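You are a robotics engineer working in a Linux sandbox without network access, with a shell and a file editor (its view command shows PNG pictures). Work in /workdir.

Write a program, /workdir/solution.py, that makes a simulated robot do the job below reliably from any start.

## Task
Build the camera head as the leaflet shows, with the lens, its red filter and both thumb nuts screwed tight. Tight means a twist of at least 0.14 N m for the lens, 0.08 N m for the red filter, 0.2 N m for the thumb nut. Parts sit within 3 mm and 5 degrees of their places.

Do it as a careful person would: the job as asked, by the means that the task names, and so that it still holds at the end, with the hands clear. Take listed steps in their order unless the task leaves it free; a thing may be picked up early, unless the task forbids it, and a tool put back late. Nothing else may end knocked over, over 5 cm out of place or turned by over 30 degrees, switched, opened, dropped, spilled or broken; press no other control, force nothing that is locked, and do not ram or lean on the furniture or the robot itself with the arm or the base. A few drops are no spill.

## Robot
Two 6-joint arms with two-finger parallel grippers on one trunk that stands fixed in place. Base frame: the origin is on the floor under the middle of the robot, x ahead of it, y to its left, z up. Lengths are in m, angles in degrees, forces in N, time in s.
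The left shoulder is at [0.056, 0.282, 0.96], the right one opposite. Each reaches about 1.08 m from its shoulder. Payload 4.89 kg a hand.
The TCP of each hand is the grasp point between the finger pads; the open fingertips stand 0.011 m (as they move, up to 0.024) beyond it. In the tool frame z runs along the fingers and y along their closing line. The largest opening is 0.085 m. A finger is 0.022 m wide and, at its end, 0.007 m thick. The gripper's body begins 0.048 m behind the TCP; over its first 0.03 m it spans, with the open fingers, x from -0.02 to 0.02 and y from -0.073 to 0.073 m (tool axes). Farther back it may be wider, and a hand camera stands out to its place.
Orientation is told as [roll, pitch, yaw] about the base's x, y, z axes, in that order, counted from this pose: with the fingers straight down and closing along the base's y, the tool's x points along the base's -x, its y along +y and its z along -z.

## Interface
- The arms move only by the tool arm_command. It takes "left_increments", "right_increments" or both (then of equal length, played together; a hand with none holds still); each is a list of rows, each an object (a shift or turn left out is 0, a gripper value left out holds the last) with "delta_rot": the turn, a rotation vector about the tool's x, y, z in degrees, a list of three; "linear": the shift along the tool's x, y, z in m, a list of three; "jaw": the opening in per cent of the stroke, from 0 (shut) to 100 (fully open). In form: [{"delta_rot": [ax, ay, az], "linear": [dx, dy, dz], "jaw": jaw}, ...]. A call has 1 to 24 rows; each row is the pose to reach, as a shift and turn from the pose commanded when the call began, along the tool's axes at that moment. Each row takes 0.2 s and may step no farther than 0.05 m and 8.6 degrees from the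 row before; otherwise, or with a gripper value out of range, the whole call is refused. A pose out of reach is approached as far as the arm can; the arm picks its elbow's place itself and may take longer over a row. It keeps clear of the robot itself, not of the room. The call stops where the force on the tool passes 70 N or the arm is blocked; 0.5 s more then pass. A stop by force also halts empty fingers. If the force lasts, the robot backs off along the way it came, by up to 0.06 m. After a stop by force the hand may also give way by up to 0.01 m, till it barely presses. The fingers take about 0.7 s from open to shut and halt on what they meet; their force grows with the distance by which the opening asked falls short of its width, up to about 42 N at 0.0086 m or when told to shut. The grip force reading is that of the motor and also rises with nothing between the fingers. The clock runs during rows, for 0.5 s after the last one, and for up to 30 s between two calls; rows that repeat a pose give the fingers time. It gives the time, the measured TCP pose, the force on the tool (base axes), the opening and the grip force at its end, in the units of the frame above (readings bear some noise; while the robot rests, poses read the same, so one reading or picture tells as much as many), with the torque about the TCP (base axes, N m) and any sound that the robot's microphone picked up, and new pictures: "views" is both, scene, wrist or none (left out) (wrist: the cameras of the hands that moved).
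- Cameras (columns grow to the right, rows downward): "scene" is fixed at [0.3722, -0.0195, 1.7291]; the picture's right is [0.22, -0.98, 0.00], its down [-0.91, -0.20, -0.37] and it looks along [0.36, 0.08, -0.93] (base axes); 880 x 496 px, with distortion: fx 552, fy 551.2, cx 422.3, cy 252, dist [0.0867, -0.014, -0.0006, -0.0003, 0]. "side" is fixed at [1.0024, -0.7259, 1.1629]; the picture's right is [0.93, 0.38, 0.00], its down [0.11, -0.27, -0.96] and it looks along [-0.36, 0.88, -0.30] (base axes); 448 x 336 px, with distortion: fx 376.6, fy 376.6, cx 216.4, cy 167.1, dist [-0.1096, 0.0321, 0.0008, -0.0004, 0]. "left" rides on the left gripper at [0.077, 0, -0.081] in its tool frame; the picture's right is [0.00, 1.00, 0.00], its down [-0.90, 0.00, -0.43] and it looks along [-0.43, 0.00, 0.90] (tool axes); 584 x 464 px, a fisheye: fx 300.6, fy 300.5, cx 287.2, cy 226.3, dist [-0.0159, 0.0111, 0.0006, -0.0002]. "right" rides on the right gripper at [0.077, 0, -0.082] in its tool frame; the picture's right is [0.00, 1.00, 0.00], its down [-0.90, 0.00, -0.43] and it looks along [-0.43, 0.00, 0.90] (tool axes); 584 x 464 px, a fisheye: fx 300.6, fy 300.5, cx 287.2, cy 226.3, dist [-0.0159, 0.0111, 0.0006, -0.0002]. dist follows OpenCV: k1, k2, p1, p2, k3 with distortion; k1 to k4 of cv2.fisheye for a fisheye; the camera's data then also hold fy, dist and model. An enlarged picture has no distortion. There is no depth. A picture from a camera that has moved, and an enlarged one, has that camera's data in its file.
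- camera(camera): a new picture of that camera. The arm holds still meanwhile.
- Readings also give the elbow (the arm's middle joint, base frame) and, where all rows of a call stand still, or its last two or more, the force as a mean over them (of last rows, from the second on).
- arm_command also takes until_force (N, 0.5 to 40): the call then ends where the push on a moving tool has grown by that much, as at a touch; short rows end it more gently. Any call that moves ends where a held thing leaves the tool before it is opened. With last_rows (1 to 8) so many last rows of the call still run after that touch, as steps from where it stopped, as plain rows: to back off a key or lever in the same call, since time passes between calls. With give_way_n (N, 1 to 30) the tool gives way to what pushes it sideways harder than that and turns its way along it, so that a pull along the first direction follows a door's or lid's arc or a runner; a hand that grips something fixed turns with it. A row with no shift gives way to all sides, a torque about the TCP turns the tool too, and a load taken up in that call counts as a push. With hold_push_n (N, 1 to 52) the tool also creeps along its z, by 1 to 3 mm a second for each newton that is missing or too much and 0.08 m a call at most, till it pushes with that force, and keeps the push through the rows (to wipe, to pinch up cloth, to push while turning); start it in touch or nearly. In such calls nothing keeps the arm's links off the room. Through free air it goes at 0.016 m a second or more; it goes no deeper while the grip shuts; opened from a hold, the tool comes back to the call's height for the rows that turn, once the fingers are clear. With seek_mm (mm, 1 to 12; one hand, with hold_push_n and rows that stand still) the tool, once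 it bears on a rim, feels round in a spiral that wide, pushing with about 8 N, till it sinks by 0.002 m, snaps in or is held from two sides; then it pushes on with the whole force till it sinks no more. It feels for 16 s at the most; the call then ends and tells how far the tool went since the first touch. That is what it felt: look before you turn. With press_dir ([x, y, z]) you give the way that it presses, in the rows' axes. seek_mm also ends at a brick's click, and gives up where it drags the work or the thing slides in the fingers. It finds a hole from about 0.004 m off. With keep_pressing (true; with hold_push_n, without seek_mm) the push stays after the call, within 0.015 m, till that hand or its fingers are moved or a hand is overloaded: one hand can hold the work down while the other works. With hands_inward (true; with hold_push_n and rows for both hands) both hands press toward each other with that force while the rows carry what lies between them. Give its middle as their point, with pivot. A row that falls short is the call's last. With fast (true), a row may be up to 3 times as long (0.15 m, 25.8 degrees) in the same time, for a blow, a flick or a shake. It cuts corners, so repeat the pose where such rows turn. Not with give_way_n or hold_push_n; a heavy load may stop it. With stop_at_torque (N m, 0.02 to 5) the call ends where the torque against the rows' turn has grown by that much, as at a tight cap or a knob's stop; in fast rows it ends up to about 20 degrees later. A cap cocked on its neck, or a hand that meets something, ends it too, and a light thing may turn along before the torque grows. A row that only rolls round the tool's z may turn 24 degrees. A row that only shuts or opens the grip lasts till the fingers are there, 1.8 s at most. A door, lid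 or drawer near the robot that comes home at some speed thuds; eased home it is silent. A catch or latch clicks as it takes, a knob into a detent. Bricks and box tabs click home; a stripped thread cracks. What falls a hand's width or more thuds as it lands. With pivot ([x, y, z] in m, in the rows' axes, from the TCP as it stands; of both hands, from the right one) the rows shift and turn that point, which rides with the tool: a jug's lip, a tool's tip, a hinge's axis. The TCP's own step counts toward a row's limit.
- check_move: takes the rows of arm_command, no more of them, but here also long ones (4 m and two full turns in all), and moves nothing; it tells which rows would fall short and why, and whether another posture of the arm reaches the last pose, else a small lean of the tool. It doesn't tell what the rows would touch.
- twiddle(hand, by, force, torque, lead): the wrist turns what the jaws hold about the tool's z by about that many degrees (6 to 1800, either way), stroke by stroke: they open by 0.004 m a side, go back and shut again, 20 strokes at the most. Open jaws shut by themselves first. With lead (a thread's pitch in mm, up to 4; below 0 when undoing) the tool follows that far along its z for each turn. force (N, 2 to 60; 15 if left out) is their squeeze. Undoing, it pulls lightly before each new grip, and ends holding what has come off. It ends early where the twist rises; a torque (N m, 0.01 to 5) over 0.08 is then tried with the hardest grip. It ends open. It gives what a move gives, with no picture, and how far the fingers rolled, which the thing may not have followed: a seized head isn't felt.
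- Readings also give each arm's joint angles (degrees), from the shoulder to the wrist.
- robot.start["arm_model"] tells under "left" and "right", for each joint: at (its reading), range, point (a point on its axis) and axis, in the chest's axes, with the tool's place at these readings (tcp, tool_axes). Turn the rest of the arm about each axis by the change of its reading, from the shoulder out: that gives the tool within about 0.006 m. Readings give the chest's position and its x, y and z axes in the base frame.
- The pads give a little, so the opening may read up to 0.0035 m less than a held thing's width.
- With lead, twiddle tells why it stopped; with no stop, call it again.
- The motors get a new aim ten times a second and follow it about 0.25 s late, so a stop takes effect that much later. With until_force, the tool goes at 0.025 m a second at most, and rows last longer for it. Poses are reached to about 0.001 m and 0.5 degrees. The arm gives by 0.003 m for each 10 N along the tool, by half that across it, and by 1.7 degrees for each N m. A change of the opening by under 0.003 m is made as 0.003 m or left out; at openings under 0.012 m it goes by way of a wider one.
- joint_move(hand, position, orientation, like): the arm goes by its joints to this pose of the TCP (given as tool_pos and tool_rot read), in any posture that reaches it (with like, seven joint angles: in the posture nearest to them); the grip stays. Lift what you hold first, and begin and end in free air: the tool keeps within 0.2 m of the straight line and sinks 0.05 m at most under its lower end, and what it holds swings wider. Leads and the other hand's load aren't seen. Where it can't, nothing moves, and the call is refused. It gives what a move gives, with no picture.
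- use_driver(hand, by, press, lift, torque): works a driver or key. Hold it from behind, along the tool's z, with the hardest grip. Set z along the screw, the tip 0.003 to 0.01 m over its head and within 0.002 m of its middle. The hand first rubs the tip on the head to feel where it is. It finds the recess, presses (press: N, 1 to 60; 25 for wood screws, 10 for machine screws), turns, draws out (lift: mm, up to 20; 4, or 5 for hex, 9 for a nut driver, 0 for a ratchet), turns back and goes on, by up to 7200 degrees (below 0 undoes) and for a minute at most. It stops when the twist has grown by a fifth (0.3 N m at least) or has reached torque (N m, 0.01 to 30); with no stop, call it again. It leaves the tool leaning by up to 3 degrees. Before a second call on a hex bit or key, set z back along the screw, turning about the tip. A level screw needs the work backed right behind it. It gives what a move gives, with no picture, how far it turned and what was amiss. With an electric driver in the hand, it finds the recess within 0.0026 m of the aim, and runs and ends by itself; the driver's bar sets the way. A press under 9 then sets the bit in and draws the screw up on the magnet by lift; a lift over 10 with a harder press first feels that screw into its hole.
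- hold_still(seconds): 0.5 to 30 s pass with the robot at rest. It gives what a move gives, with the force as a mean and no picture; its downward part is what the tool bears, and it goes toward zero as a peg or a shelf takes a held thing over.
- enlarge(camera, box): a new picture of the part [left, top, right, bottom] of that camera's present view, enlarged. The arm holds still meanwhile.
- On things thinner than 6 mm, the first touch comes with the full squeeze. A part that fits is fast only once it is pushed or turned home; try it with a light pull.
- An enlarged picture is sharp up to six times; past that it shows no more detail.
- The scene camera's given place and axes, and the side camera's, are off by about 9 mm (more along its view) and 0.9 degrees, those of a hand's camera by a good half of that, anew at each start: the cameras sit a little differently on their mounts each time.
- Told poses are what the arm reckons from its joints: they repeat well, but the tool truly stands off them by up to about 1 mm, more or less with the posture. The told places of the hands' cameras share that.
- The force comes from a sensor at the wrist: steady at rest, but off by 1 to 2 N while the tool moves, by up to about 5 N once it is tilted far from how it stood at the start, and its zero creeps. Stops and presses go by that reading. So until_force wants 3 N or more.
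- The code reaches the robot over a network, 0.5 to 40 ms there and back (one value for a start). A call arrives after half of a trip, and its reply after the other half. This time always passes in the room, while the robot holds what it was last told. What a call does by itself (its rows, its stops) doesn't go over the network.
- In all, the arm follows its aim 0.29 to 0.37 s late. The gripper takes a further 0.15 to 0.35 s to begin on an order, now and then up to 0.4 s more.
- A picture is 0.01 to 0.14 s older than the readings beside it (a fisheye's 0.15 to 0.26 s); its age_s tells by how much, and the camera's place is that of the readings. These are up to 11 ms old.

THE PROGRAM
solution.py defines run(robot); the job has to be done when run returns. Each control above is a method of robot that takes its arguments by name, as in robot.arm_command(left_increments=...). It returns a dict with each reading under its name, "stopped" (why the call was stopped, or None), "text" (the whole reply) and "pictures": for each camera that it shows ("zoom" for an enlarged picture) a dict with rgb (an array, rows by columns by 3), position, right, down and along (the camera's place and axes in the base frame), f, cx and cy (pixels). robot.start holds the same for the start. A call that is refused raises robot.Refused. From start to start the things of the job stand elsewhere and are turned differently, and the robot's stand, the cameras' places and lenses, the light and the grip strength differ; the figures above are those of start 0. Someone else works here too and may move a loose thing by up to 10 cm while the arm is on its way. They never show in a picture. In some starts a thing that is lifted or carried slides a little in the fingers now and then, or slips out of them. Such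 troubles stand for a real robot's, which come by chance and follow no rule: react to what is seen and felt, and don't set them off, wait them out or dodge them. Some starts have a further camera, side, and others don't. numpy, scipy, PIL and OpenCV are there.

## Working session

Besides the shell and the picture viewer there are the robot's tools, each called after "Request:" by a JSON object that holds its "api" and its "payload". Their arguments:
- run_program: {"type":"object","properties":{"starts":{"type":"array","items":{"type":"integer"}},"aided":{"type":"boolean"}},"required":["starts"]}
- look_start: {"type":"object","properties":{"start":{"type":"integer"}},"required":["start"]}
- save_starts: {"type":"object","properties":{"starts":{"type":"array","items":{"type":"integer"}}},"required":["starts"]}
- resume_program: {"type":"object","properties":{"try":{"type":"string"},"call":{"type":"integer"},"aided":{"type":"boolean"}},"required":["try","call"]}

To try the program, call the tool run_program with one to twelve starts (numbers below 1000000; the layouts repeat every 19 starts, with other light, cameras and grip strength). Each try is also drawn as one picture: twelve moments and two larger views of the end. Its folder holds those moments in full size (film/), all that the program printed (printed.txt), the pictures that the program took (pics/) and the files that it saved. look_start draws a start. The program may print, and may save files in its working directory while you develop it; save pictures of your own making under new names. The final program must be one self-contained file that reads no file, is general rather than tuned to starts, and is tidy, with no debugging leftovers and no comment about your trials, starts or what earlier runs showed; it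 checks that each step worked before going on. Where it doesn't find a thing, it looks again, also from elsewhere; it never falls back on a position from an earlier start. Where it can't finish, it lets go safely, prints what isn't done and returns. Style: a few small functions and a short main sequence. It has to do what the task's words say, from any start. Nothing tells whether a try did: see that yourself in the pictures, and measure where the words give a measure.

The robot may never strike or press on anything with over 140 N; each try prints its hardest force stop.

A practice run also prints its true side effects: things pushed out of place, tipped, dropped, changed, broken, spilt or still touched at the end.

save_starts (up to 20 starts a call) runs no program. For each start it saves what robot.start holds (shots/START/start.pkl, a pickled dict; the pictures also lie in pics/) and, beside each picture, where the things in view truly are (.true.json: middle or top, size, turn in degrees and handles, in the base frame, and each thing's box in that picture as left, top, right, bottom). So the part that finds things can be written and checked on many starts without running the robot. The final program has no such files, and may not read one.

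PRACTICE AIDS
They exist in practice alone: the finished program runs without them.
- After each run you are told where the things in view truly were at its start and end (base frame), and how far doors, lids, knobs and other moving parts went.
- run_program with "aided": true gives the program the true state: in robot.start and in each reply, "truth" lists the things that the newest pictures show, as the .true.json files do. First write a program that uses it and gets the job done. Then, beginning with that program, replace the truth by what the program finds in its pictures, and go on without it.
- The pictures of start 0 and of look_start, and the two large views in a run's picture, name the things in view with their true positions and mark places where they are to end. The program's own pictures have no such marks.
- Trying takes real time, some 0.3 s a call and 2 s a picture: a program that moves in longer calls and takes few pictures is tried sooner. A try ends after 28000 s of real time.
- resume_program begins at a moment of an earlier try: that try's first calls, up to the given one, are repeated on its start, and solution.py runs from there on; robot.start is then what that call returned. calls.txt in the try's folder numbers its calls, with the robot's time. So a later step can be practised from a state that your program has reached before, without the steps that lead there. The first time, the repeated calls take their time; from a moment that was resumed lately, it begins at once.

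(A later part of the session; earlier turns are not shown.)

```bash
cd /workdir && cat src/c_hand.py src/d_bench.py
```

```text
# ---------------------------------------------------------------- the arms

UPPER_ARM, FOREARM, WRIST_SIDE, WRIST_LINK, WRIST_TO_TCP = 0.425, 0.392, 0.134, 0.1, 0.242
STROKE = 0.085
CAMERA_MOUNT = Pose(np.array([0.077, 0, -0.0815]), turn(-Y * 25.5) @ turn(Z * 90))
Posture = namedtuple("Posture", "elbow knee bend wrist roll")


def fingertip(opening):
    """How far the fingertips stand beyond the TCP; they swing on an arc."""
    return np.sqrt(0.057 ** 2 - (opening / 2 - 0.005) ** 2) - 0.0326


@cache
def hand_balls(opening):
    """Balls (x, y, z, radius) in the tool's axes that cover fingers, gripper and camera."""
    tip, pad = fingertip(opening), opening / 2
    balls = [(x, side * (pad + y), tip - z, 0) for x in (-0.011, -0.004, 0.004, 0.011) for y in (0, 0.0075)
             for z in (0, 0.01, 0.02, 0.03) for side in (1, -1)]
    for side, share in product((1, -1), (0, 0.33, 0.67, 1)):
        balls.append((0, side * np.interp(share, (0, 1), (pad + 0.014, 0.056)), np.interp(share, (0, 1), (tip - 0.045, -0.08)), 0.017))
    balls += [(0, 0, z, 0.044) for z in (-0.092, -0.12, -0.15, -0.18)]
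    return np.array(balls + [(0.081, 0, -0.094, 0.032), (0.052, 0, -0.108, 0.016), (-0.045, 0, -0.088, 0.03)])


class Hand:
    def __init__(self, robot, side):
        self.robot, self.side = robot, side
        self.sign = 1 if side == "left" else -1
        self.shoulder = np.add(robot.start["arm_model"][side]["point"][0], robot.start["chest position"])
        self.fisheye = robot.start["pictures"][side]
        self.mount = CAMERA_MOUNT
        self.home = Pose(np.array([0.36, 0.53 * self.sign, 1.15]), FINGERS_DOWN)
        self.read(robot.start)

    def read(self, reply):
        own = lambda name: np.array(reply[f"{self.side}_{name}"])
        self.tool = Pose(own("tool_pos"), Rotation.from_euler("xyz", own("tool_rot"), True).as_matrix() @ FINGERS_DOWN)
        self.opening = float(own("gripper_width"))
        return reply

    def posture(self, tool, reserve=0.008):
        """Elbow, wrist points and wrist roll for a tool pose, or None out of reach."""
        wrist = tool.p - WRIST_TO_TCP * tool.axis
        ray = wrist - self.shoulder
        if norm(ray[:2]) < 0.2:
            return None
        across = level(heading(ray) + 90 + self.sign * np.degrees(np.arcsin(WRIST_SIDE / norm(ray[:2]))))
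        link = cross(tool.axis, across)
        bend = wrist - WRIST_LINK * unit(link)
        knee = bend + self.sign * WRIST_SIDE * across
        span = norm(knee - self.shoulder)
        roll = np.degrees(np.arctan2(link @ tool.R[:, 1], -link @ tool.R[:, 0]))
        if norm(link) < 0.3 or not 0.2 < span < UPPER_ARM + FOREARM - reserve or abs(roll) > 168:
            return None
        line = (knee - self.shoulder) / span
        along = (span ** 2 + UPPER_ARM ** 2 - FOREARM ** 2) / (2 * span)
        elbow = self.shoulder + along * line + np.sqrt(UPPER_ARM ** 2 - along ** 2) * cross(line, across)
        return Posture(elbow, knee, bend, wrist, roll)

    def balls(self, tool, opening):
        """Balls (x, y, z, radius) that cover hand and forearm, or None out of reach."""
        posture = self.posture(tool)
        if posture is None:
            return None
        elbow, knee, bend, wrist, _ = posture
        arm = [wrist + 0.02 * tool.axis, wrist - 0.02 * tool.axis, bend, (bend + knee) / 2, *np.linspace(knee, elbow, 6)]
        hand = hand_balls(round(opening, 3))
        return np.c_[np.vstack([tool(hand[:, :3]), arm]), np.r_[hand[:, 3], [0.065] * len(arm)]]

    def split(self, tool):
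        """A tool pose as place, lean and yaw, the yaw counted as the wrist has to wind."""
        lean = swing(-Z, tool.axis)
        yaw = heading(-(turn(-lean) @ tool.R)[:, 0])
        posture = self.posture(tool, 0)
        ahead = heading(tool.p - self.shoulder) - (posture.roll if posture else 0)
        return np.r_[tool.p, lean, ahead + wrap(yaw - ahead)]

    @staticmethod
    def path(a, b, step=0.04):
        """Tool poses between two split ones, eased in and out."""
        count = max(norm(b[:3] - a[:3]) / step, (norm(b[3:6] - a[3:6]) + abs(b[6] - a[6])) / 8)
        pace = np.minimum(np.arange(1, int(count) + 4), 2.0)
        pace = np.minimum(pace, pace[::-1])
        mixes = [a + (b - a) * share for share in np.cumsum(pace) / pace.sum()] if count > 1e-3 else [b]
        return [Pose(m[:3], turn(m[3:6]) @ fingers_down(m[6])) for m in mixes]

    def command(self, rows, **options):
        """Plays the rows; gives the reason if they were stopped."""
        stopped = self.read(self.robot.arm_command(**{f"{self.side}_increments": rows}, **options))["stopped"]
        if stopped and "left the tool" in stopped:
            raise Failed("it slipped out of the fingers")
        return stopped

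    def play(self, poses):
        for first in range(0, len(poses), 22):
            back = self.tool.inverse()
            steps = [back @ pose for pose in poses[first:first + 22]]
            rows = [{"linear": s.p.tolist(), "delta_rot": turn_of(s.R).tolist()} for s in steps]
            stopped = self.command(rows + rows[-1:] * 2)
            if stopped:
                raise Failed(stopped)

    def move(self, goal, step=0.04):
        self.play(self.path(self.split(self.tool), self.split(goal), step))

    def holds(self, shape):
        return -0.0045 < self.opening - shape.width < 0.002

    def rest(self):
        self.read(self.robot.hold_still(seconds=1))

    def twiddle(self, by, lead, torque):
        """Turns what is between the fingers; gives how far they rolled and whether the twist rose to torque."""
        reply = self.read(self.robot.twiddle(hand=self.side, by=float(by), force=15, lead=lead, torque=torque))
        return abs(reply["fingers rolled"]), "twist" in (reply["stopped"] or "")

    def jaws(self, opening):
        self.command([{"jaw": float(np.clip(opening / STROKE, 0, 1) * 100)}])

    def settle(self, goal, point=(0, 0, 0)):
        """Goes to the goal, most exactly with that point of the tool. The arm leaves out tiny steps, so it comes in by longer ones."""
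        aside = goal.nudged(np.array([0, 0, -3, 0, 0, 1.5]))
        self.move(goal)
        for _ in range(4):
            if norm(turn_of(self.tool.R.T @ goal.R)) > 0.35:
                self.play([aside, aside, goal])
        for share in (1, 0.6, 0.5):
            miss = self.tool.R.T @ (goal(point) - self.tool(point))
            if norm(miss) > 0.3 * MM:
                self.command([{"linear": (share * miss - Z * back).tolist()} for back in (0.003, 0.003, 0, 0)])

    def feel(self, shift, force):
        """Goes slowly along shift; tells whether it touched something."""
        rows = min(int(norm(shift) / 0.005) + 1, 24)
        steps = [{"linear": (self.tool.R.T @ shift * (row + 1) / rows).tolist()} for row in range(rows)]
        return bool(self.command(steps, until_force=force))

    def look(self, point, radius):
        """An enlarged picture of what lies within radius of point."""
        seen = (self.tool @ self.mount).inverse()(point)
        focal, size = self.fisheye["f"], self.fisheye["rgb"].shape[1::-1]
        pixel = [self.fisheye["cx"], self.fisheye["cy"]] + unit(seen[:2]) * np.radians(angle(seen, Z)) * focal
        half = focal * max(np.arctan(radius / norm(seen)), 0.165)
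        pixel = np.clip(pixel, half / 2, np.array(size) - half / 2)
        box = np.clip([pixel - half, pixel + half], 0, size).astype(int).ravel().tolist()
        picture = self.robot.enlarge(camera=self.side, box=box)["pictures"]["zoom"]
        return View.of(picture, Pose(self.tool.p, camera_pose(picture).R @ CAMERA_MOUNT.R.T), self.mount)


# ---------------------------------------------------------------- the bench and the way round it

def distance_to(things, points):
    return np.min([shape.distance(pose.inverse()(points)) for shape, pose in things], 0)


class Part:
    """A thing and its pose; held is its pose in the tool's axes while it is carried, pitch that of a thread it is on."""

    def __init__(self, shape, pose=None):
        self.shape, self.pose, self.held, self.pitch = shape, pose, None, 0

    @property
    def middle(self):
        return self.pose(self.shape.middle)


class Bench:
    """What is known of the bench, and the hand that works at it. head is the body's shape with all built onto it so far."""

    def __init__(self, robot):
        self.robot, self.parts, self.head, self.used_spots = robot, [], BODY, []
        self.hand, self.idle = Hand(robot, "right"), Hand(robot, "left")
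        self.board = self.body = self.leaflet = None

    @property
    def load(self):
        return next((part for part in self.parts if part.held), None)

    def things(self, spare=None):
        """Shapes and poses of all that stands on board and table, but for the spared part and the load."""
        parts = [(part.shape, part.pose) for part in self.parts if part.pose and part is not spare and not part.held]
        return [(PEGS, self.board), (self.head, self.body), (EASEL, self.leaflet)] + parts

    def room(self, balls, spare=None):
        """The least distance from the balls (x, y, z, radius) to anything."""
        idle = self.idle.balls(self.idle.home, STROKE)[-25:]
        to_idle = (norm(balls[:, None, :3] - idle[:, :3]) - idle[:, 3] - 0.02).min(1)
        to_things = distance_to([(BOARD, self.board), (SURROUNDINGS, self.board)] + self.things(spare), balls[:, :3])
        return (np.minimum(to_idle, to_things) - balls[:, 3]).min()

    def clearance(self, tools, opening=None, spare=None, laden=True):
        """The least room that arm and load have at these tool poses; below zero out of reach."""
        balls = [self.hand.balls(tool, self.hand.opening if opening is None else opening) for tool in tools]
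        if any(some is None for some in balls):
            return -1
        if laden and self.load:
            hull = self.load.held(self.load.shape.hull[::5])
            balls += [np.c_[tool(hull), np.zeros(len(hull))] for tool in tools]
        return self.room(np.vstack(balls), spare)

    def route(self, start, goal):
        """The lowest clear way between two tool poses, with room for a load to slide down in the fingers."""
        ends = [self.hand.split(tool) for tool in (start, goal)]
        wanted = min(0.026 if self.load else 0.015, self.clearance([start]), self.clearance([goal])) - 0.001
        hub = self.board([0, -0.1, 0])
        for ease, height in product((0, 0.15, 0.4, 1), (0, 0.08, 0.12, 0.16, 0.2, 0.25, 0.32)):
            vias = [np.r_[end[:2] + ease * (hub[:2] - end[:2]), max(end[2], hub[2] + height), end[3:6] * (1 - ease), end[6]]
                    for end in ends]
            stops = [ends[0], *vias, ends[1]]
            legs = [(a, b) for a, b in zip(stops, stops[1:]) if norm(a - b) > 1e-4]
            if self.clearance([goal] + [tool for leg in legs for tool in self.hand.path(*leg, 0.012)]) > wanted:
                return [tool for leg in legs for tool in self.hand.path(*leg)]
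        raise Failed("no clear way for the arm")

    def travel(self, goal):
        self.hand.play(self.route(self.hand.tool, goal))
        if norm(self.hand.tool.p - goal.p) > 0.003:
            self.hand.play(self.route(self.hand.tool, goal))

    def stations(self, point, distance, count, slant=10):
        """Clear tool poses that look at point from unlike sides, as near to slant (degrees from above) as may be."""
        options = []
        for azimuth, tilt in product(range(0, 360, 15), (0, 10, 20, 30, 40, 50)):
            R = turn(Z * azimuth) @ turn(-Y * tilt) @ FINGERS_DOWN
            ray = R @ turn(-Y * 10) @ Z
            tool = Pose(point - ray * distance - R @ CAMERA_MOUNT.p, R)
            posture = self.hand.posture(tool, 0.02)
            if posture:
                options.append((abs(tilt + 10 - slant) + abs(posture.roll) / 12, tool, ray))
        chosen = []
        for _, tool, ray in sorted(options, key=lambda option: option[0]):
            if len(chosen) < count and all(angle(ray, other) > 24 for _, other in chosen) and self.clearance([tool]) > 0.025:
                chosen.append((tool, ray))
        return [tool for tool, _ in chosen]

    def easiest(self, tools, room=0.008, **options):
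        """Of the tool poses that have room, the one that leans and winds the wrist least."""
        tools = [tool for tool in tools if self.clearance([tool], **options) > room]
        if not tools:
            raise Failed("the camera body is out of reach")
        return min(tools, key=lambda tool: angle(tool.axis, -Z) * 20 + abs(self.hand.posture(tool).roll))

    def above(self, place, yaws=(90, -90)):
        """A tool pose at that place on the body, fingers down at one of the yaws, leaning only if it must."""
        point = self.body(place)
        sideways = level(heading(point - self.hand.shoulder) - 90)
        return self.easiest(Pose(point, turn(sideways * lean) @ self.body.R @ fingers_down(yaw))
                            for lean in range(-30, 45, 5) for yaw in yaws)

    def views(self, point, radius, distance=0.2, count=2, slant=20):
        """Goes and looks at point from several sides."""
        for tool in self.stations(point, distance, count, slant):
            self.travel(tool)
            yield self.hand.look(point, radius)
```

```bash
cd /workdir && cat src/e_find.py src/h_main.py
```

```text
# ---------------------------------------------------------------- finding things

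def yaws(R, span, step):
    return [R @ turn(Z * yaw) for yaw in np.arange(-span, span, step)]


def find_bench(bench):
    """Finds board, body and leaflet from the scene camera, and picks the nearer hand to work with."""
    for hand in (bench.hand, bench.idle):
        hand.move(hand.tool.moved(Z * 0.03))
        hand.move(hand.home)
    box = [0, 0, *bench.robot.start["pictures"]["scene"]["rgb"].shape[1::-1]]
    picture = bench.robot.enlarge(camera="scene", box=box)["pictures"]["zoom"]
    views = [View.of(picture, camera_pose(picture))]
    score, board = recognise(BOARD, np.array([0.7, 0, BOARD_TOP]), yaws(np.eye(3), 90, 2), views, 0.55, 5 * MM, [Z])
    board = board if board.R[:, 1] @ board.p > 0 else board @ upright((0, 0, 0), 180)
    _, body = recognise(BODY, board(BODY.middle), yaws(board.R, 90, 6), views, 0.15, 2.5 * MM, [Z])
    leanings = [R @ turn(-X * 30) for R in yaws(board.R, 27, 3)]
    _, leaflet = max((recognise(LEAFLET, board([x, 0.3, 0.121]), leanings, views, 0.1, 6 * MM, [Z * 0.87 - Y * 0.5])
                      for x in (-0.15, 0, 0.15)), key=lambda found: found[0])
    bench.board, bench.body, bench.leaflet = board, body, leaflet
    bench.hand, bench.idle = sorted((bench.hand, bench.idle), key=lambda hand: norm(hand.shoulder - body.p) + 0.1 * hand.sign)


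def body_in(view, head, body, doubt):
    """The body's pose as one view shows it, of its two alike ways round the one nearer to body; doubt is that in its height (mm)."""
    _, seen = recognise(head, body(head.middle), yaws(body.R, 90, 4), [view], 0.12, 1.2 * MM, [Z])
    seen = fit(head, seen, [view], (8, 8, doubt, doubt / 8, doubt / 8, 2), (4, 4, 3, 3, 2, 1.5, 1, 0.7))
    return upright(seen.p, heading(body.R[:, 0]) + wrap(2 * heading(body.R.T @ seen.R[:, 0])) / 2)


def sight_marks(hand, body, marks):
    """Enlarges each of these marks of the body; gives view, place and pixel of those that show well."""
    for mark, place in marks:
        view = hand.look(body(place), 0.02)
        _, pose = recognise(mark, body(place), [body.R], [view], 4 * MM, 0.2 * MM)
        pose = fit(mark, pose, [view], (1, 1, 0, 0, 0, 0), (0.4, 0.3, 0.25))
        if agreement(mark, pose, [view], 0.25) > 0.45:
            yield view, place, view.pixels(pose.p)


def resect(body, mount, sightings, leeway):
    """The body's pose and the camera's mount that explain the sightings best, and the misfits left (mm)."""
    def misfit(change):
        errors = []
        for view, place, pixel in sightings:
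            view.mount, point = mount.nudged(change[6:]), body.nudged(change[:6])(place)
            errors += list((view.pixels(point) - pixel) / view.scale(point) / MM)
        return np.r_[errors, 0.1 * change / (np.array(leeway) + 1e-3)]

    result = least_squares(misfit, np.zeros(12), loss="soft_l1", f_scale=0.1)
    return body.nudged(result.x[:6]), mount.nudged(result.x[6:]), abs(result.fun[:-12])


def calibrate(bench):
    """Finds how the camera sits on the hand, and the body's pose, from views of the body from far and near."""
    hand, body, sightings = bench.hand, bench.body, []
    bench.parts = [Part(SPACER, bench.board @ upright(peg.origin)) for peg in PEGS.solids]
    leeway = (10, 10, 10, 0.1, 0.1, 3, 10, 10, 10, 1, 1, 1)
    for count, slant in ((2, 20), (1, 50)):
        for view in bench.views(body(Z * 0.07), 0.11, 0.2, count, slant):
            body = body_in(view, BODY, body, 8)
            sightings += sight_marks(hand, body, MARKS)
    body, hand.mount, _ = resect(body, CAMERA_MOUNT, sightings, leeway)
    shift = body.p - bench.body.p
    bench.board, bench.leaflet, bench.body = bench.board.moved(shift), bench.leaflet.moved(shift), body
    for (_, stud), yaws_tried in zip(MARKS, ((0, 20, -20), (180, 160, 200))):
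        bench.travel(bench.above(stud + Z * 0.04, yaws_tried))
        sightings += sight_marks(hand, body, MARKS)
    bench.body, hand.mount, misfits = resect(body, CAMERA_MOUNT, sightings, leeway)
    if len(sightings) < 9 or np.median(misfits) > 0.2:
        raise Failed("the views of the camera body disagree")


def attitudes(shape, tilts, step):
    """Turns of a part with its axis at these tilts from upright, about step degrees apart."""
    if shape is RING:
        return [turn(Z * yaw) @ turn(X * tilt) for tilt in tilts if tilt % 180 == 0 for yaw in range(0, 180, step)]
    return [turn(Z * yaw) @ turn(X * tilt) for tilt in tilts
            for yaw in np.arange(0, 360, step / max(np.sin(np.radians(tilt)), 1e-3))]


def tone(shape, image):
    """How much each pixel looks like the part: brass for a nut, dark for the lens, else unlike the ground."""
    red, green, blue = cv2.split(image)
    ratio = image / (cv2.medianBlur(np.uint8(255 * np.nan_to_num(image, nan=np.nanmedian(image))), 61) + 1.0) * 255
    tones = {NUT: (np.minimum(red, green) - blue) / (green + blue + 0.01) / 0.2, LENS: (1 - ratio[..., 0]) / 0.35}
    return np.nan_to_num(np.clip(tones.get(shape, abs(1 - ratio[..., 1]) / 0.3), 0, 1))


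def blot_out(image, view, solid, pose):
    points = pose(np.vstack([points for points, _ in solid.edges(Z, 0.01)]))
    hull = cv2.convexHull(np.int32(view.pixels(points[view.camera.inverse()(points)[:, 2] > 0.02])))
    cv2.fillConvexPoly(image, hull, 0)
    cv2.polylines(image, [hull], True, 0, 3)


def blobs(bench, shape, sweep):
    """Likeness, middle and view of the blobs in the sweep's views that might be such a part, apart from known things."""
    known = [(solid, part.pose) for part in bench.parts if part.pose and (shape is not NUT or part.shape is NUT)
             for solid in part.shape.solids]
    known += [(LEAFLET.solids[0], bench.leaflet)] + [(solid, bench.body) for solid in bench.head.solids[1:]]
    grain, half = 2 * MM, 100
    for place, view in sweep:
        flat = view.levelled(place, grain, half)
        likeness = tone(shape, flat.image)
        for solid, pose in known:
            blot_out(likeness, flat, solid, pose)
        near, far = (cv2.GaussianBlur(likeness, (0, 0), share * shape.width / grain) for share in (0.3, 0.9))
        likeness = 1.2 * near - 2 * far
        for row, column in np.argwhere((likeness == cv2.dilate(likeness, np.ones((15, 15)))) & (likeness > 0.04)):
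            yield likeness[row, column], place + [(column - half) * grain, (half - row) * grain, shape.height / 2], view


def candidates(bench, shape, sweep):
    """Distinct poses at which a part of that shape may lie, likeliest first. The ring is told by its outline alone."""
    if shape is RING:
        seeds, radius = [(0, place + shape.middle, view) for place, view in sweep], 0.18
    else:
        seeds, radius = sorted(blobs(bench, shape, sweep), key=lambda seed: -seed[0])[:40 if shape is SPACER else 12], 0.7 * shape.reach
    found, poses = [], []
    for likeness, middle, view in seeds:
        score, pose = recognise(shape, middle, attitudes(shape, (0, 40, 90, 180), 12), [view], radius,
                                max(1.2 * MM, shape.reach / 40), shape.freedoms)
        found.append((score + likeness / 2, pose))
    for score, pose in sorted(found, key=lambda entry: -entry[0]):
        if score > 0.45 and all(norm(pose(shape.middle) - other(shape.middle)) > 0.02 for other in poses):
            poses.append(pose)
    return poses


def sweep(bench, places):
    """Views from high up of these places (x, y in the board's axes)."""
    places = [bench.board([x, y, 0]) for x, y in places]
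    return [(place, view) for place in places for view in bench.views(place, 0.17, 0.35, 1, 10)]


WHOLE_BOARD = [(x, -0.08) for x in (0.3, 0.1, -0.1, -0.3)] + [(x, 0.15) for x in (-0.3, -0.1, 0.1, 0.3)]


def survey(bench):
    """Looks over the board, puts board and leaflet right and finds the loose parts."""
    seen = sweep(bench, WHOLE_BOARD)
    views = [view for _, view in seen]
    bench.board = fit(BOARD, bench.board, views, (8, 8, 0, 0, 0, 1.5), (12, 8, 5, 3, 2))
    if agreement(BOARD, bench.board, views, 3) < 0.4:
        raise Failed("the board isn't where it seemed to be")
    bench.leaflet = fit(LEAFLET, bench.leaflet, views, (10, 10, 5, 1, 1.5, 1.5), (15, 10, 6, 4, 2))
    bench.parts = [Part(SPACER, bench.board @ upright(peg.origin)) for peg in PEGS.solids]
    for shape in (RING, NUT, NUT, FILTER, LENS):
        bench.parts.append(Part(shape, *candidates(bench, shape, seen)[:1]))
    for part in bench.parts[len(PEGS.solids):]:
        locate(bench, part)


def close_fit(bench, part, middle, R, views):
    """Fits the part from a rough pose; gives its pose and a score, lower if it floats or sinks into things."""
    shape = part.shape
    _, pose = recognise(shape, middle, [R], views, shape.reach / 4, shape.reach / 45, shape.freedoms)
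    pose = fit(shape, pose, views, (3, 3, 3, 5, 5, 5 * (shape is RING)), (1.5, 1, 0.7, 0.5, 0.35, 0.35))
    gap = bench.room(np.c_[pose(shape.hull), np.zeros(len(shape.hull))], part)
    return agreement(shape, pose, views) - 0.12 * min(abs(gap) / 0.004, 1) ** 2, pose


def measure(bench, part):
    """Looks at the part from near and fits it in all attitudes, either end up; tells whether it is there."""
    shape, found = part.shape, [(0, None)]
    views = list(bench.views(part.middle, shape.reach + 0.02))
    for tilts in ((0, 20), (75, 90, 105), (40, 55), (160, 180), (125, 140)):
        turns = attitudes(shape, tilts, 12)
        if turns and len(views) > 1 and max(score for score, _ in found) < 0.62:
            _, rough = recognise(shape, part.middle, turns, views, 0.02, shape.reach / 22, shape.freedoms)
            found += [close_fit(bench, part, rough(shape.middle), rough.R @ turn(X * flip), views) for flip in (0, 180)]
    score, pose = max(found, key=lambda entry: entry[0])
    if score < 0.3:
        return False
    if shape is SPACER and pose.axis[2] < 0:
        pose = shape.about(pose(shape.middle), pose.R @ turn(X * 180))
    if angle(pose.axis, Z) < 4:
        pose = fit(shape, shape.about(pose(shape.middle), turn(swing(pose.axis, Z)) @ pose.R), views, (1, 1, 1, 0, 0, shape is RING), (0.5, 0.35))
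    part.pose = pose
    return True


def locate(bench, part):
    """Measures the part; where it isn't there, looks round that place, then over the board and the table beside it."""
    if part.pose and measure(bench, part):
        return
    last = [[bench.board.inverse()(part.middle)[:2]]] if part.pose else []
    for places in last + [WHOLE_BOARD, [(x * 1.5, y * 1.5) for x, y in WHOLE_BOARD]]:
        part.pose = None
        for part.pose in candidates(bench, part.shape, sweep(bench, places))[:3]:
            if measure(bench, part):
                return
    part.pose = None
    raise Failed(f"the {part.shape.name} is nowhere to be seen")


def sight_body(bench, head):
    """Measures the body's pose anew from where the hand is, finely by its bare stud tips; tells how far it had moved."""
    hand, before = bench.hand, bench.body
    view = hand.look(before(Z * 0.06), 0.12)
    body = body_in(view, head, before, 0)
    body = body.moved(Z * (before.p - body.p))
    bare = [(mark, place) for mark, place in MARKS[:2] if head.distance(place + Z * MM) > 0]
    sightings = list(sight_marks(hand, body, bare))
    if bare and not sightings or agreement(head, body, [view], 0.7) < 0.15:
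        raise Failed("the camera body doesn't show")
    bench.body = resect(body, hand.mount, sightings, (2, 2, 0, 0, 0, 1) + (0,) * 6)[0]
    return norm(bench.body.p - before.p)


# ---------------------------------------------------------------- the job

def get_bearings(bench):
    find_bench(bench)
    calibrate(bench)
    survey(bench)


def recover(bench):
    """Frees the hand after a failed step. A part still held is set down; one that was lost is expected below the hand."""
    hand, part = bench.hand, bench.load
    hand.rest()
    if part and hand.holds(part.shape):
        lift(bench, part)
        return set_down(bench, part)
    if part:
        below = hand.tool(part.held(part.shape.middle))
        part.pose, part.held = upright([*below[:2], bench.board.p[2]]), None
    hand.jaws(hand.opening + 0.006)
    hand.move(hand.tool.moved(Z * max(BOARD_TOP + HOVER + 0.03 - hand.tool.p[2], 0.01)), 0.02)


def persist(bench, step, *details):
    """Does a step, starting it over where it fails; tells whether it was done."""
    for attempt in range(6):
        try:
            if attempt:
                recover(bench)
            step(bench, *details)
            return True
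        except (Failed, bench.robot.Refused) as trouble:
            print(f"{step.__name__}: {trouble}")
    return False


def withdraw(bench):
    """Leaves the hand empty and clear of the work."""
    with suppress(Failed):
        recover(bench)
    if bench.load:
        bench.hand.feel(Z * (BOARD_TOP - bench.hand.tool.p[2]), 4)
        let_go(bench, bench.load)
    bench.travel(bench.hand.home)


def run(robot):
    bench, to_do = Bench(robot), list(SEATS)
    if persist(bench, get_bearings):
        while to_do and persist(bench, install, to_do[0]):
            to_do.pop(0)
        persist(bench, withdraw)
    print("Not fitted: " + ", ".join(seat.shape.name for seat in to_do) if to_do else "The camera head is built.")
```

```bash
cd /workdir && cat src/f_handle.py src/g_build.py; cat dev/hook.py dev/mk.sh dev/lg.sh dev/lg2.sh
```

```text
# ---------------------------------------------------------------- picking up and setting down

APPROACH, LIFT, HOVER = 0.045, 0.045, STUD_TOP + 0.027
Grip = namedtuple("Grip", "tool opening straight")


def backed(tool, distance=APPROACH):
    return tool.moved(-tool.axis * distance)


def hold(shape, spin, tilt, aside, depth):
    """The tool's pose in the part's axes; with tilt and aside 0 and depth 1 it takes the part straight from its top."""
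    R = fingers_down(spin) @ turn(Y * tilt)
    return Pose(Z * (shape.height - shape.grip / 2) - R @ [aside, 0, fingertip(shape.width) - depth * shape.grip / 2], R)


def can_retake(bench, part, pose):
    """Whether the part, were it at pose, could be taken from its top or, if it lies, at a slant to stand it up."""
    tools = (pose @ hold(part.shape, spin, 50 * (pose.axis[2] < 0.9), 0, 1) for spin in range(0, 360, 10))
    return any(bench.clearance([tool, backed(tool)], min(part.shape.width + 0.024, STROKE), part, False) > 2 * MM
               for tool in tools if angle(tool.axis, -Z) < 41 and bench.hand.posture(tool, 0.02))


def free_spots(bench, part):
    """Places on the board with room round them and within easy reach, best first; those not used yet are preferred."""
    spots = bench.board([(x, y, 0) for x in np.arange(-0.26, 0.27, 0.02) for y in np.arange(-0.11, 0.12, 0.02)])
    room = distance_to(bench.things(part), spots + Z * 0.01) - part.shape.reach
    cost = 0.15 * norm(spots - bench.body.p) + 0.1 * norm(spots - bench.hand.shoulder) - np.minimum(room, 0.07)
    cost += sum(0.03 * (norm(spots - used) < 0.07) for used in bench.used_spots)
    chosen = []
    for spot in spots[np.argsort(cost)]:
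        if len(chosen) < 5 and all(norm(spot - other) > 0.07 for other in chosen) and can_retake(bench, part, upright(spot)):
            chosen.append(spot)
    return chosen


def set_down_pose(bench, part, held, spots, tilts):
    """A tool pose that rests the part so held on a spot, its axis at one of the tilts, or None."""
    shape, opening = part.shape, min(part.shape.width + 0.014, STROKE)
    unspin = turn(Z * (90 - heading(held.R[1])))
    for tilt, spot in product(tilts, spots):
        R = turn(Y * tilt) @ unspin
        rest = Pose(-R @ shape.middle * [1, 1, 0] - Z * (shape.hull @ R[2]).min(), R)
        tools = [upright(spot, yaw) @ rest @ held.inverse() for yaw in range(0, 360, 15)]
        tools = [tool for tool in tools if angle(tool.axis, -Z) < 75 and bench.hand.posture(tool, 0.02)]
        for tool in sorted(tools, key=lambda tool: abs(bench.hand.posture(tool).roll)):
            near = [tool, backed(tool, 0.02), backed(tool), tool.moved(Z * 0.02)]
            if (min(bench.clearance(near, width, part, False) for width in (shape.width, opening + 0.01)) > 1 * MM
                    and can_retake(bench, part, tool @ held)):
                return tool
    return None


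def choose_grip(bench, part):
    """The best clear grip: straight from the top if that can be, else one with which to stand the part up elsewhere."""
    shape, options, spots = part.shape, [], free_spots(bench, part)
    ways = [(0, 1), (0, 0.6), (6 * MM, 1), (-6 * MM, 1), (6 * MM, 0.5), (-6 * MM, 0.5)]
    for spin, tilt in product(range(0, 360, 10), range(-180, 180, 10)):
        tool = part.pose @ hold(shape, spin, tilt, 0, 1)
        lean, posture = angle(tool.axis, -Z), bench.hand.posture(tool)
        if lean < 66 and posture:
            cost = (lean ** 2 + min(tilt ** 2, 6000)) / 60 + abs(posture.roll) / 15 + 60 * abs(tool.R[2, 1])
            cost += 40 * abs(np.sin(np.radians(spin))) * (shape is RING)
            for way, (tier, gap) in product(ways, enumerate((0.024, 0.014, 0.007))):
                straight = tilt == 0 and way == ways[0]
                options.append((cost + 15 * tier + 12 * ways.index(way) - 150 * straight, spin, (tilt, *way), gap, straight))

    @cache
    def can_set_down(way, tilts):
        return set_down_pose(bench, part, hold(shape, 0, *way).inverse(), spots, tilts) is not None

    for tilts in ((0,), (90, -90)):
        for _, spin, way, gap, straight in sorted(options):
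            tool, opening = part.pose @ hold(shape, spin, *way), min(shape.width + gap, STROKE)
            if (bench.clearance([tool], opening) > 1.2 * MM and bench.clearance([backed(tool, 0.02), backed(tool)], opening) > 1.2 * MM
                    and bench.clearance([tool, tool.moved(Z * LIFT)], shape.width, part) > 1.2 * MM
                    and (straight or can_set_down(way, tilts))):
                return Grip(tool, min(opening, shape.width + 0.014), straight)
    raise Failed(f"no clear grip on the {shape.name}")


def pick(bench, part, grip):
    hand, shape = bench.hand, part.shape
    hand.jaws(grip.opening)
    bench.travel(backed(grip.tool))
    view = hand.look(part.middle, shape.reach + 0.01)
    pose = fit(shape, part.pose, [view], (0.5, 0.5, 0.1, 0, 0, 0.5 * (shape is RING)), (1, 0.7, 0.5, 0.35))
    if agreement(shape, pose, [view]) < 0.25:
        raise Failed(f"the {shape.name} has been moved")
    tool, part.pose = pose @ part.pose.inverse() @ grip.tool, pose
    hand.settle(backed(tool, shape.grip + 0.008))
    if hand.feel(tool.p - hand.tool.p, 6):
        hand.move(backed(tool))
        raise Failed(f"the fingers met something at the {shape.name}")
    hand.settle(tool)
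    held = hand.tool.inverse() @ pose
    hand.jaws(0)
    if not hand.holds(shape):
        hand.jaws(grip.opening)
        hand.move(backed(tool))
        raise Failed(f"the grip on the {shape.name} missed")
    if part.pitch:
        unscrew(hand, part)
    part.held = shape.about(held(shape.middle) * [1, 0, 1], held.R @ turn(Z * (heading(held.R[1]) - 90) * (shape is not RING)))
    lift(bench, part)


def unscrew(hand, part):
    for _ in range(4):
        hand.twiddle(-1800, -part.pitch, 0.4)
        if hand.holds(part.shape):
            part.pitch = 0
            return
    raise Failed(f"the {part.shape.name} won't come off its thread")


def lift(bench, part):
    """Raises the held part straight up, clear of the studs if it is over the body."""
    foot = bench.body.inverse()(bench.hand.tool(part.held.p))
    rise = max(HOVER - foot[2], 0) if (abs(foot[:2]) < (0.08, 0.045)).all() else LIFT
    bench.hand.move(bench.hand.tool.moved(Z * rise), 0.015)


def regard(bench, part):
    """Measures how the part sits in the fingers, where it may have slid."""
    hand, shape = bench.hand, part.shape
    view = hand.look(hand.tool(part.held(shape.middle)), shape.reach + 0.008)
    pinch = upright(Z * (shape.height - shape.grip / 2))
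    guesses = ((view.carrier @ part.held @ pinch).moved(-Z * drop) @ Pose(np.zeros(3), turn(Y * tilt)) @ pinch.inverse()
               for drop in np.arange(-3 * MM, shape.grip, 3 * MM) for tilt in range(-28, 29, 7))
    score, pose = best_fit(shape, guesses, [view], (1, 0.3, 1, 0.3, 2, 2 * (shape is RING)))
    if score < 0.35:
        raise Failed(f"the {shape.name} doesn't show in the fingers")
    part.held = view.carrier.inverse() @ pose


def let_go(bench, part):
    hand = bench.hand
    part.pose, part.held = hand.tool @ part.held, None
    hand.jaws(part.shape.width + 0.014)
    hand.move(backed(hand.tool), 0.02)


def set_down(bench, part):
    """Rests the held part on a free spot, upright if the grip allows; tries another spot where it meets something."""
    hand = bench.hand
    for last_try in (False, False, True):
        tool = set_down_pose(bench, part, part.held, free_spots(bench, part), (0, 90, -90))
        if not tool:
            break
        rest = tool @ part.held
        bench.used_spots.append(rest.p)
        bench.travel(tool.moved(Z * LIFT))
        with suppress(Failed):
            regard(bench, part)
        tool = rest @ part.held.inverse()
        if bench.clearance([tool], laden=False) > 0:
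            hand.settle(tool.moved(Z * LIFT))
            hand.feel(-Z * (LIFT + 0.008), 4)
            if last_try or hand.tool.p[2] < tool.p[2] + 0.005:
                return let_go(bench, part)
            hand.move(tool.moved(Z * LIFT))
    raise Failed(f"no place to set the {part.shape.name} down")


def fetch(bench, part):
    """Ends with the part held straight from its top, by way of free spots where it lies awkwardly."""
    for _ in range(4):
        locate(bench, part)
        grip = choose_grip(bench, part)
        pick(bench, part, grip)
        if grip.straight:
            return
        set_down(bench, part)
    raise Failed(f"the {part.shape.name} won't stand upright")


# ---------------------------------------------------------------- putting it together

def in_line(bench, part, seat, height, yaws):
    """The easiest tool pose that holds the part in line with its seat, its foot at that height."""
    place = np.r_[seat.place[:2], height]
    return bench.easiest((bench.body @ upright(place, yaw) @ part.held.inverse() for yaw in yaws), 2 * MM, laden=False)


def foot_height(bench, part):
    return bench.hand.tool(part.held.p)[2] - bench.body.p[2]


def present(bench, part, seat):
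    """Holds the part over its seat and measures both from there."""
    for _ in range(3):
        bench.travel(in_line(bench, part, seat, HOVER, (90, -90)))
        if sight_body(bench, bench.head) < 0.01:
            break
    regard(bench, part)
    if angle(part.held.axis, -Z) > (2.5 if seat.pitch else 10) or seat.pitch and norm(part.held.p[:2]) > 1.2 * MM:
        raise Failed(f"the {part.shape.name} has slid in the fingers")


def insert(bench, part, seat):
    """Lowers the part until it rests in its seat or on its thread."""
    hand, yaws = bench.hand, (0, 180) if part.shape is RING else (90, -90)
    hand.move(in_line(bench, part, seat, HOVER, yaws))
    hand.settle(in_line(bench, part, seat, seat.entry + 0.004, yaws), part.held.p)
    for _ in range(6):
        height = foot_height(bench, part)
        hand.feel(-Z * (height - seat.place[2] + 0.004), 4)
        if not hand.holds(part.shape):
            break
        if foot_height(bench, part) < (seat.entry - 0.3 * MM if seat.pitch else seat.place[2] + 2 * MM):
            return
        if foot_height(bench, part) > height - 1 * MM:
            hand.command([{}] * 4, hold_push_n=6, seek_mm=2)
    raise Failed(f"the {part.shape.name} doesn't go in")


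def screw(bench, part, seat):
    """Runs the part down its thread, then tightens it with as much margin over the least twist as the grip bears."""
    hand, turned, most = bench.hand, 0, 360 * ((seat.entry - seat.place[2]) / MM / seat.pitch + 2)
    part.pose, part.held, part.pitch = hand.tool @ part.held, None, seat.pitch
    while turned < most:
        rolled, snug = hand.twiddle(np.clip(most - turned, 360, 1800), seat.pitch, 0.1)
        turned += max(rolled, 180)
        if snug and turned < 540:
            raise Failed(f"the {part.shape.name} has jammed on its thread")
        if snug and any(hand.twiddle(22, seat.pitch, seat.twist + margin)[1] for margin in (0.06, 0.04, 0.02, 0)):
            part.pose = bench.body @ upright(seat.place)
            return hand.move(backed(hand.tool), 0.02)
    raise Failed(f"the {part.shape.name} doesn't get tight")


def confirm(bench, seat):
    """Looks whether the part sits in its seat, from several sides if need be, and counts it to the head."""
    shape, head = seat.shape, bench.head.joined(seat.shape, seat.place)
    for yaw in (90, 45, 135):
        with suppress(Failed):
            bench.travel(bench.above(np.r_[seat.place[:2], HOVER + 0.03], (yaw, yaw - 180)))
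            sight_body(bench, head)
            due = bench.body @ upright(seat.place)
            view = bench.hand.look(due(shape.middle), shape.reach + 0.01)
            score, pose = best_fit(shape, (due.moved(Z * rise * MM) for rise in (0, 2.5, 5)), [view], (0.2, 0.2, 2, 1, 1, 0.3))
            off = due.inverse() @ pose
            if score > 0.45 and norm(off.p[:2]) < 2 * MM and -4 * MM < off.p[2] < 2.5 * MM and norm(turn_of(off.R)) < 3:
                bench.head = head
                return
    raise Failed(f"the {shape.name} doesn't sit right")


def install(bench, seat):
    part = next(part for part in bench.parts if part.shape is seat.shape)
    fetch(bench, part)
    present(bench, part, seat)
    insert(bench, part, seat)
    if seat.pitch:
        screw(bench, part, seat)
    else:
        let_go(bench, part)
    confirm(bench, seat)
    bench.parts.remove(part)


import pickle, sys, time
np.set_printoptions(suppress=True, linewidth=200, precision=2)
VIEWS = []; CALLS = [0]; LOG = open('log.txt', 'w'); CLOCK = [0.0]
def log(*a): print(*a, file=LOG, flush=True)
def text(pose): return f"{pose.p*1000} axis {np.degrees(pose.axis)} yaw {heading(pose.R[:,0]):.2f}"
def _names(skip=2, n=4):
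    f = sys._getframe(skip); names = []
    while f and len(names) < n:
        if not f.f_code.co_name.startswith(('_', '<')) and f.f_code.co_name not in ('command', 'play'): names.append(f.f_code.co_name)
        f = f.f_back
    return names
class Spy:
    def __init__(s, robot, start=None): s.robot, s.start, s.Refused = robot, start or robot.start, robot.Refused
    def __getattr__(s, name):
        def _call(**k):
            r = getattr(s.robot, name)(**k); CALLS[0] += 1
            side = 'left' if 'left_increments' in k or k.get('hand') == 'left' else 'right'
            o = {a: b for a, b in k.items() if not a.endswith('increments') and a != 'hand'}
            if name == 'enlarge':
                if 'truth' in r: s.truth = r['truth']
                return r
            CLOCK[0] = r.get('clock', 0)
            extra = {a: r[a] for a in r if not a.startswith(('right', 'left', 'chest', 'stopped')) and a not in ('clock', 'text', 'pictures', 'stopped', 'truth')}
            log(f"#{CALLS[0]} t{r.get('clock')} {'<'.join(_names(2,3))} {o or ''} p{np.array(r[side+'_tool_pos'])*1000} r{r[side+'_tool_rot']} F{r[side+'_wrist_force']} M{r[side+'_moment']} w{r[side+'_gripper_width']*1000:.1f} g{r[side+'_gripper_force']:.0f}", (r['stopped'] or '')[:150].replace('stopped in ','').replace(' (right hand)','').replace('the commanded pose','cp').replace('the force on the tool changed by as much as was asked','TOUCH'), extra or '')
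            if k.get('seek_mm'): log('   TEXT', [l for l in r['text'].split('\n') if not l.startswith(('right', 'left', 'clock', 'chest'))])
            return r
        return _call
_look = Hand.look
def _logged(self, point, radius):
    v = _look(self, point, radius)
    VIEWS.append(dict(by=_names(2), call=CALLS[0], point=point, radius=radius, f=v.f, centre=v.centre, carrier=tuple(v.carrier), mount=tuple(v.mount), opening=self.opening))
    pickle.dump(VIEWS, open('views.pkl', 'wb')); log(f"#{CALLS[0]} view {len(VIEWS)-1}", '<'.join(_names(2,3)))
    return v
Hand.look = _logged
def state(b): return dict(board=tuple(b.board), body=tuple(b.body), leaflet=tuple(b.leaflet), mount=tuple(b.hand.mount), side=b.hand.side, call=CALLS[0],
    done=next(n for n in range(8) if len(BODY.solids) + sum(len(s.shape.solids) for s in SEATS[:n]) == len(b.head.solids)),
    parts=[(p.shape.name, p.pose and tuple(p.pose), p.held and tuple(p.held)) for p in b.parts])
STATES = {}
def mark(b, what):
    STATES[CALLS[0]] = state(b); pickle.dump(STATES, open('states.pkl', 'wb')); log(f'== {what} at call {CALLS[0]} cpu {time.process_time():.0f}')
def revive(robot, folder, call, now=None):
    st = pickle.load(open(f'/workdir/runs/{folder}/states.pkl', 'rb'))[call]; CALLS[0] = now or call
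    start = pickle.load(open(f'/workdir/runs/{folder}/start.pkl', 'rb')); pickle.dump(start, open('start.pkl', 'wb'))
    b = Bench(Spy(robot, start))
    if st['side'] != 'right': b.hand, b.idle = b.idle, b.hand
    b.board, b.body, b.leaflet, b.hand.mount = (Pose(*st[k]) for k in ('board', 'body', 'leaflet', 'mount'))
    shapes = {s.shape.name: s.shape for s in SEATS}
    for name, pose, held in st['parts']:
        b.parts.append(Part(shapes[name], pose and Pose(*pose))); b.parts[-1].held = held and Pose(*held)
    for s in SEATS[:st['done']]: b.head = b.head.joined(s.shape, s.place)
    b.hand.rest(); return b, st['done']
def _wrap(name, show):
    inner = globals()[name]
    def _outer(*a, **k):
        r = inner(*a, **k); show(r, *a); return r
    _outer.__name__ = name
    globals()[name] = _outer
def _rel(b, pose): return text(b.body.inverse() @ pose)
def _truth(b, name):
    return [(t['centre'], t['tilt'], t['yaw']) for t in b.robot.__dict__.get('truth', []) if t['name'] == name]
_wrap('find_bench', lambda r, b: log('   bench', b.hand.side, text(b.board), text(b.body), text(b.leaflet)))
_wrap('resect', lambda r, body, mount, sightings, lee: log('   resect', len(sightings), r[2], text(r[0]), np.r_[(CAMERA_MOUNT.inverse() @ r[1]).p*1000, turn_of((CAMERA_MOUNT.inverse() @ r[1]).R)] if lee[6] else ''))
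_wrap('survey', lambda r, b: (log('   survey', [(p.shape.name, p.pose and (p.middle*1000).round().tolist()) for p in b.parts]), mark(b, 'surveyed')))
_wrap('agreement', lambda r, shape, *a: log(f'      agree {shape.name} {r:.2f}') if _names(3,1) not in (['best_fit'], ['best']) else None)
_wrap('best_fit', lambda r, shape, *a: log(f'      best {shape.name} {r[0]:.2f}', text(r[1])))
_wrap('measure', lambda r, b, p: log('   measure', p.shape.name, r, p.middle*1000, f'tilt {angle(p.pose.axis, Z):.1f}', _truth(b, p.shape.name)))
_wrap('choose_grip', lambda g, b, p: log('   grip', g.straight, f'open {g.opening*1000:.0f} lean {angle(g.tool.axis,-Z):.0f}', text(g.tool.inverse() @ p.pose)))
_wrap('pick', lambda r, b, p, g: (log('   picked', text(p.held)), mark(b, 'picked')))
_wrap('regard', lambda r, b, p: log('   held', text(p.held)))
_wrap('sight_body', lambda r, b, h: log(f'   body moved {r*1000:.2f}', _truth(b, 'camera body')))
_wrap('present', lambda r, b, p, s: mark(b, 'presented'))
_wrap('insert', lambda r, b, p, s: (log('   inserted', _rel(b, b.hand.tool @ p.held)), mark(b, 'inserted')))
_wrap('confirm', lambda r, b, s: log('   confirmed', text(b.body @ upright(s.place)), _truth(b, s.shape.name)))
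_wrap('install', lambda r, b, s: (mark(b, 'installed ' + s.shape.name), print('done', s.shape.name, CLOCK[0])))
_recover = recover
def recover(b):
    if b.body: mark(b, 'recover')
    _recover(b)
_failed = Failed.__init__
def _finit(self, *a): log('   !! Failed', a, _names(2, 3)); _failed(self, *a)
Failed.__init__ = _finit
_Bench = Bench.__init__
def _init(self, robot):
    if not isinstance(robot, Spy):
        pickle.dump({k: v for k, v in robot.start.items() if k != 'truth'}, open('start.pkl', 'wb')); robot = Spy(robot)
    _Bench(self, robot)
Bench.__init__ = _init
_wrap('close_fit', lambda r, b, p, *a: log(f'      fit {r[0]:.2f}@{angle(r[1].axis, Z):.0f}') if r[0] > .4 else None)
cd /workdir; cat src/*.py $@ > solution.py; python3 -c "import ast;ast.parse(open('solution.py').read())"; date
# brief log
for d in "$@"; do echo "=== $d"; cut -c1-330 /workdir/runs/$d/log.txt | grep -v "travel<\| view \|agree stud\|agree lens\|agree red\|agree spacer\|agree ring\|agree thumb\|agree mount\|settle<\|jaws<\| move<\|resect\|== picked\|== pres\|== inser\|feel<pick.*[0-9]  $" | sed -e 's/ p\[[^]]*\] r\[[^]]*\]//' -e "s/the twist at the wrist rose to the torque asked for/TWIST/" -e "s/'force': 15, //" -e "s/; cp now lies.*//" -e "s/fingers rolled/r/" -e "s/<screw<install//"; done
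# very brief log: one line per part
for d in "$@"; do echo "=== $d"; python3 - $d <<'PY'
import re,sys
out=''
for l in open('/workdir/runs/'+sys.argv[1]+'/log.txt'):
    s=l.strip(); n=lambda t:[float(x) for x in re.findall(r'-?\d+\.?\d*(?:e-?\d+)?',t)]
    if s.startswith('agree board'): out+=' board '+s.split()[-1]
    elif s.startswith('fit '): out+=' '+s[4:]
    elif s.startswith('measure'): out+=' M:%s%s;'%(s.split()[1][:4],'' if 'True' in s else ' NO')
    elif s.startswith('grip'): out+=' G%s/l%s/o%s'%(s.split()[1][0],s.split()[5],s.split()[3])
    elif s.startswith('best'): out+=' b'+re.search(r'\d\.\d\d',s).group()
    elif s.startswith('held'): v=n(s); out+=' h(%.1f %.1f %.1f|%.0f %.0f)'%tuple(v[:5])
    elif s.startswith('body moved') and n(s)[0]>1.2: out+=' BODY%.1f'%n(s)[0]
    elif s.startswith('inserted'): out+=' in(%.1f %.1f %.1f)'%tuple(n(s)[:3])
    elif s.startswith('confirmed'): out+=' ok%+.1f'%(best-n(s)[2])
    elif '!! Failed' in s: out+=' \n   !!'+s[9:150]+'\n  '
    elif s.startswith('== '):
        if 'installed' in s or 'surveyed' in s: print(out,'@',s.split()[-3],'t',t); out=''
    elif s.startswith('#') and ' view ' not in s:
        t=s.split()[1][1:]; stop=re.search(r' g-?\d+ ?(.*?)( \{|$)',s).group(1).strip()
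        if 'twiddle' in s: out+=' T%s:%s%s'%(re.search(r"torque': ([\d.]{1,4})",s).group(1),re.search(r"rolled': (-?\d+)",s).group(1),'!' if 'torque asked' in s else stop and '['+stop+']')
        elif 'seek_mm' in s: out+=' SEEK'
        elif 'feel<insert' in s: out+=' f' if stop else ' f-'; g=re.search(r' g(\d+)',s).group(1); out+='g'+g
        elif 'feel<set' in s: out+=' down' if stop else ' down(no touch)'
        elif stop: out+=' STOP[%s %s]'%(s.split()[2],stop[:80])
    if s.startswith('best'): best=n(s[s.index('['):])[2]
print(out)
PY
done
```

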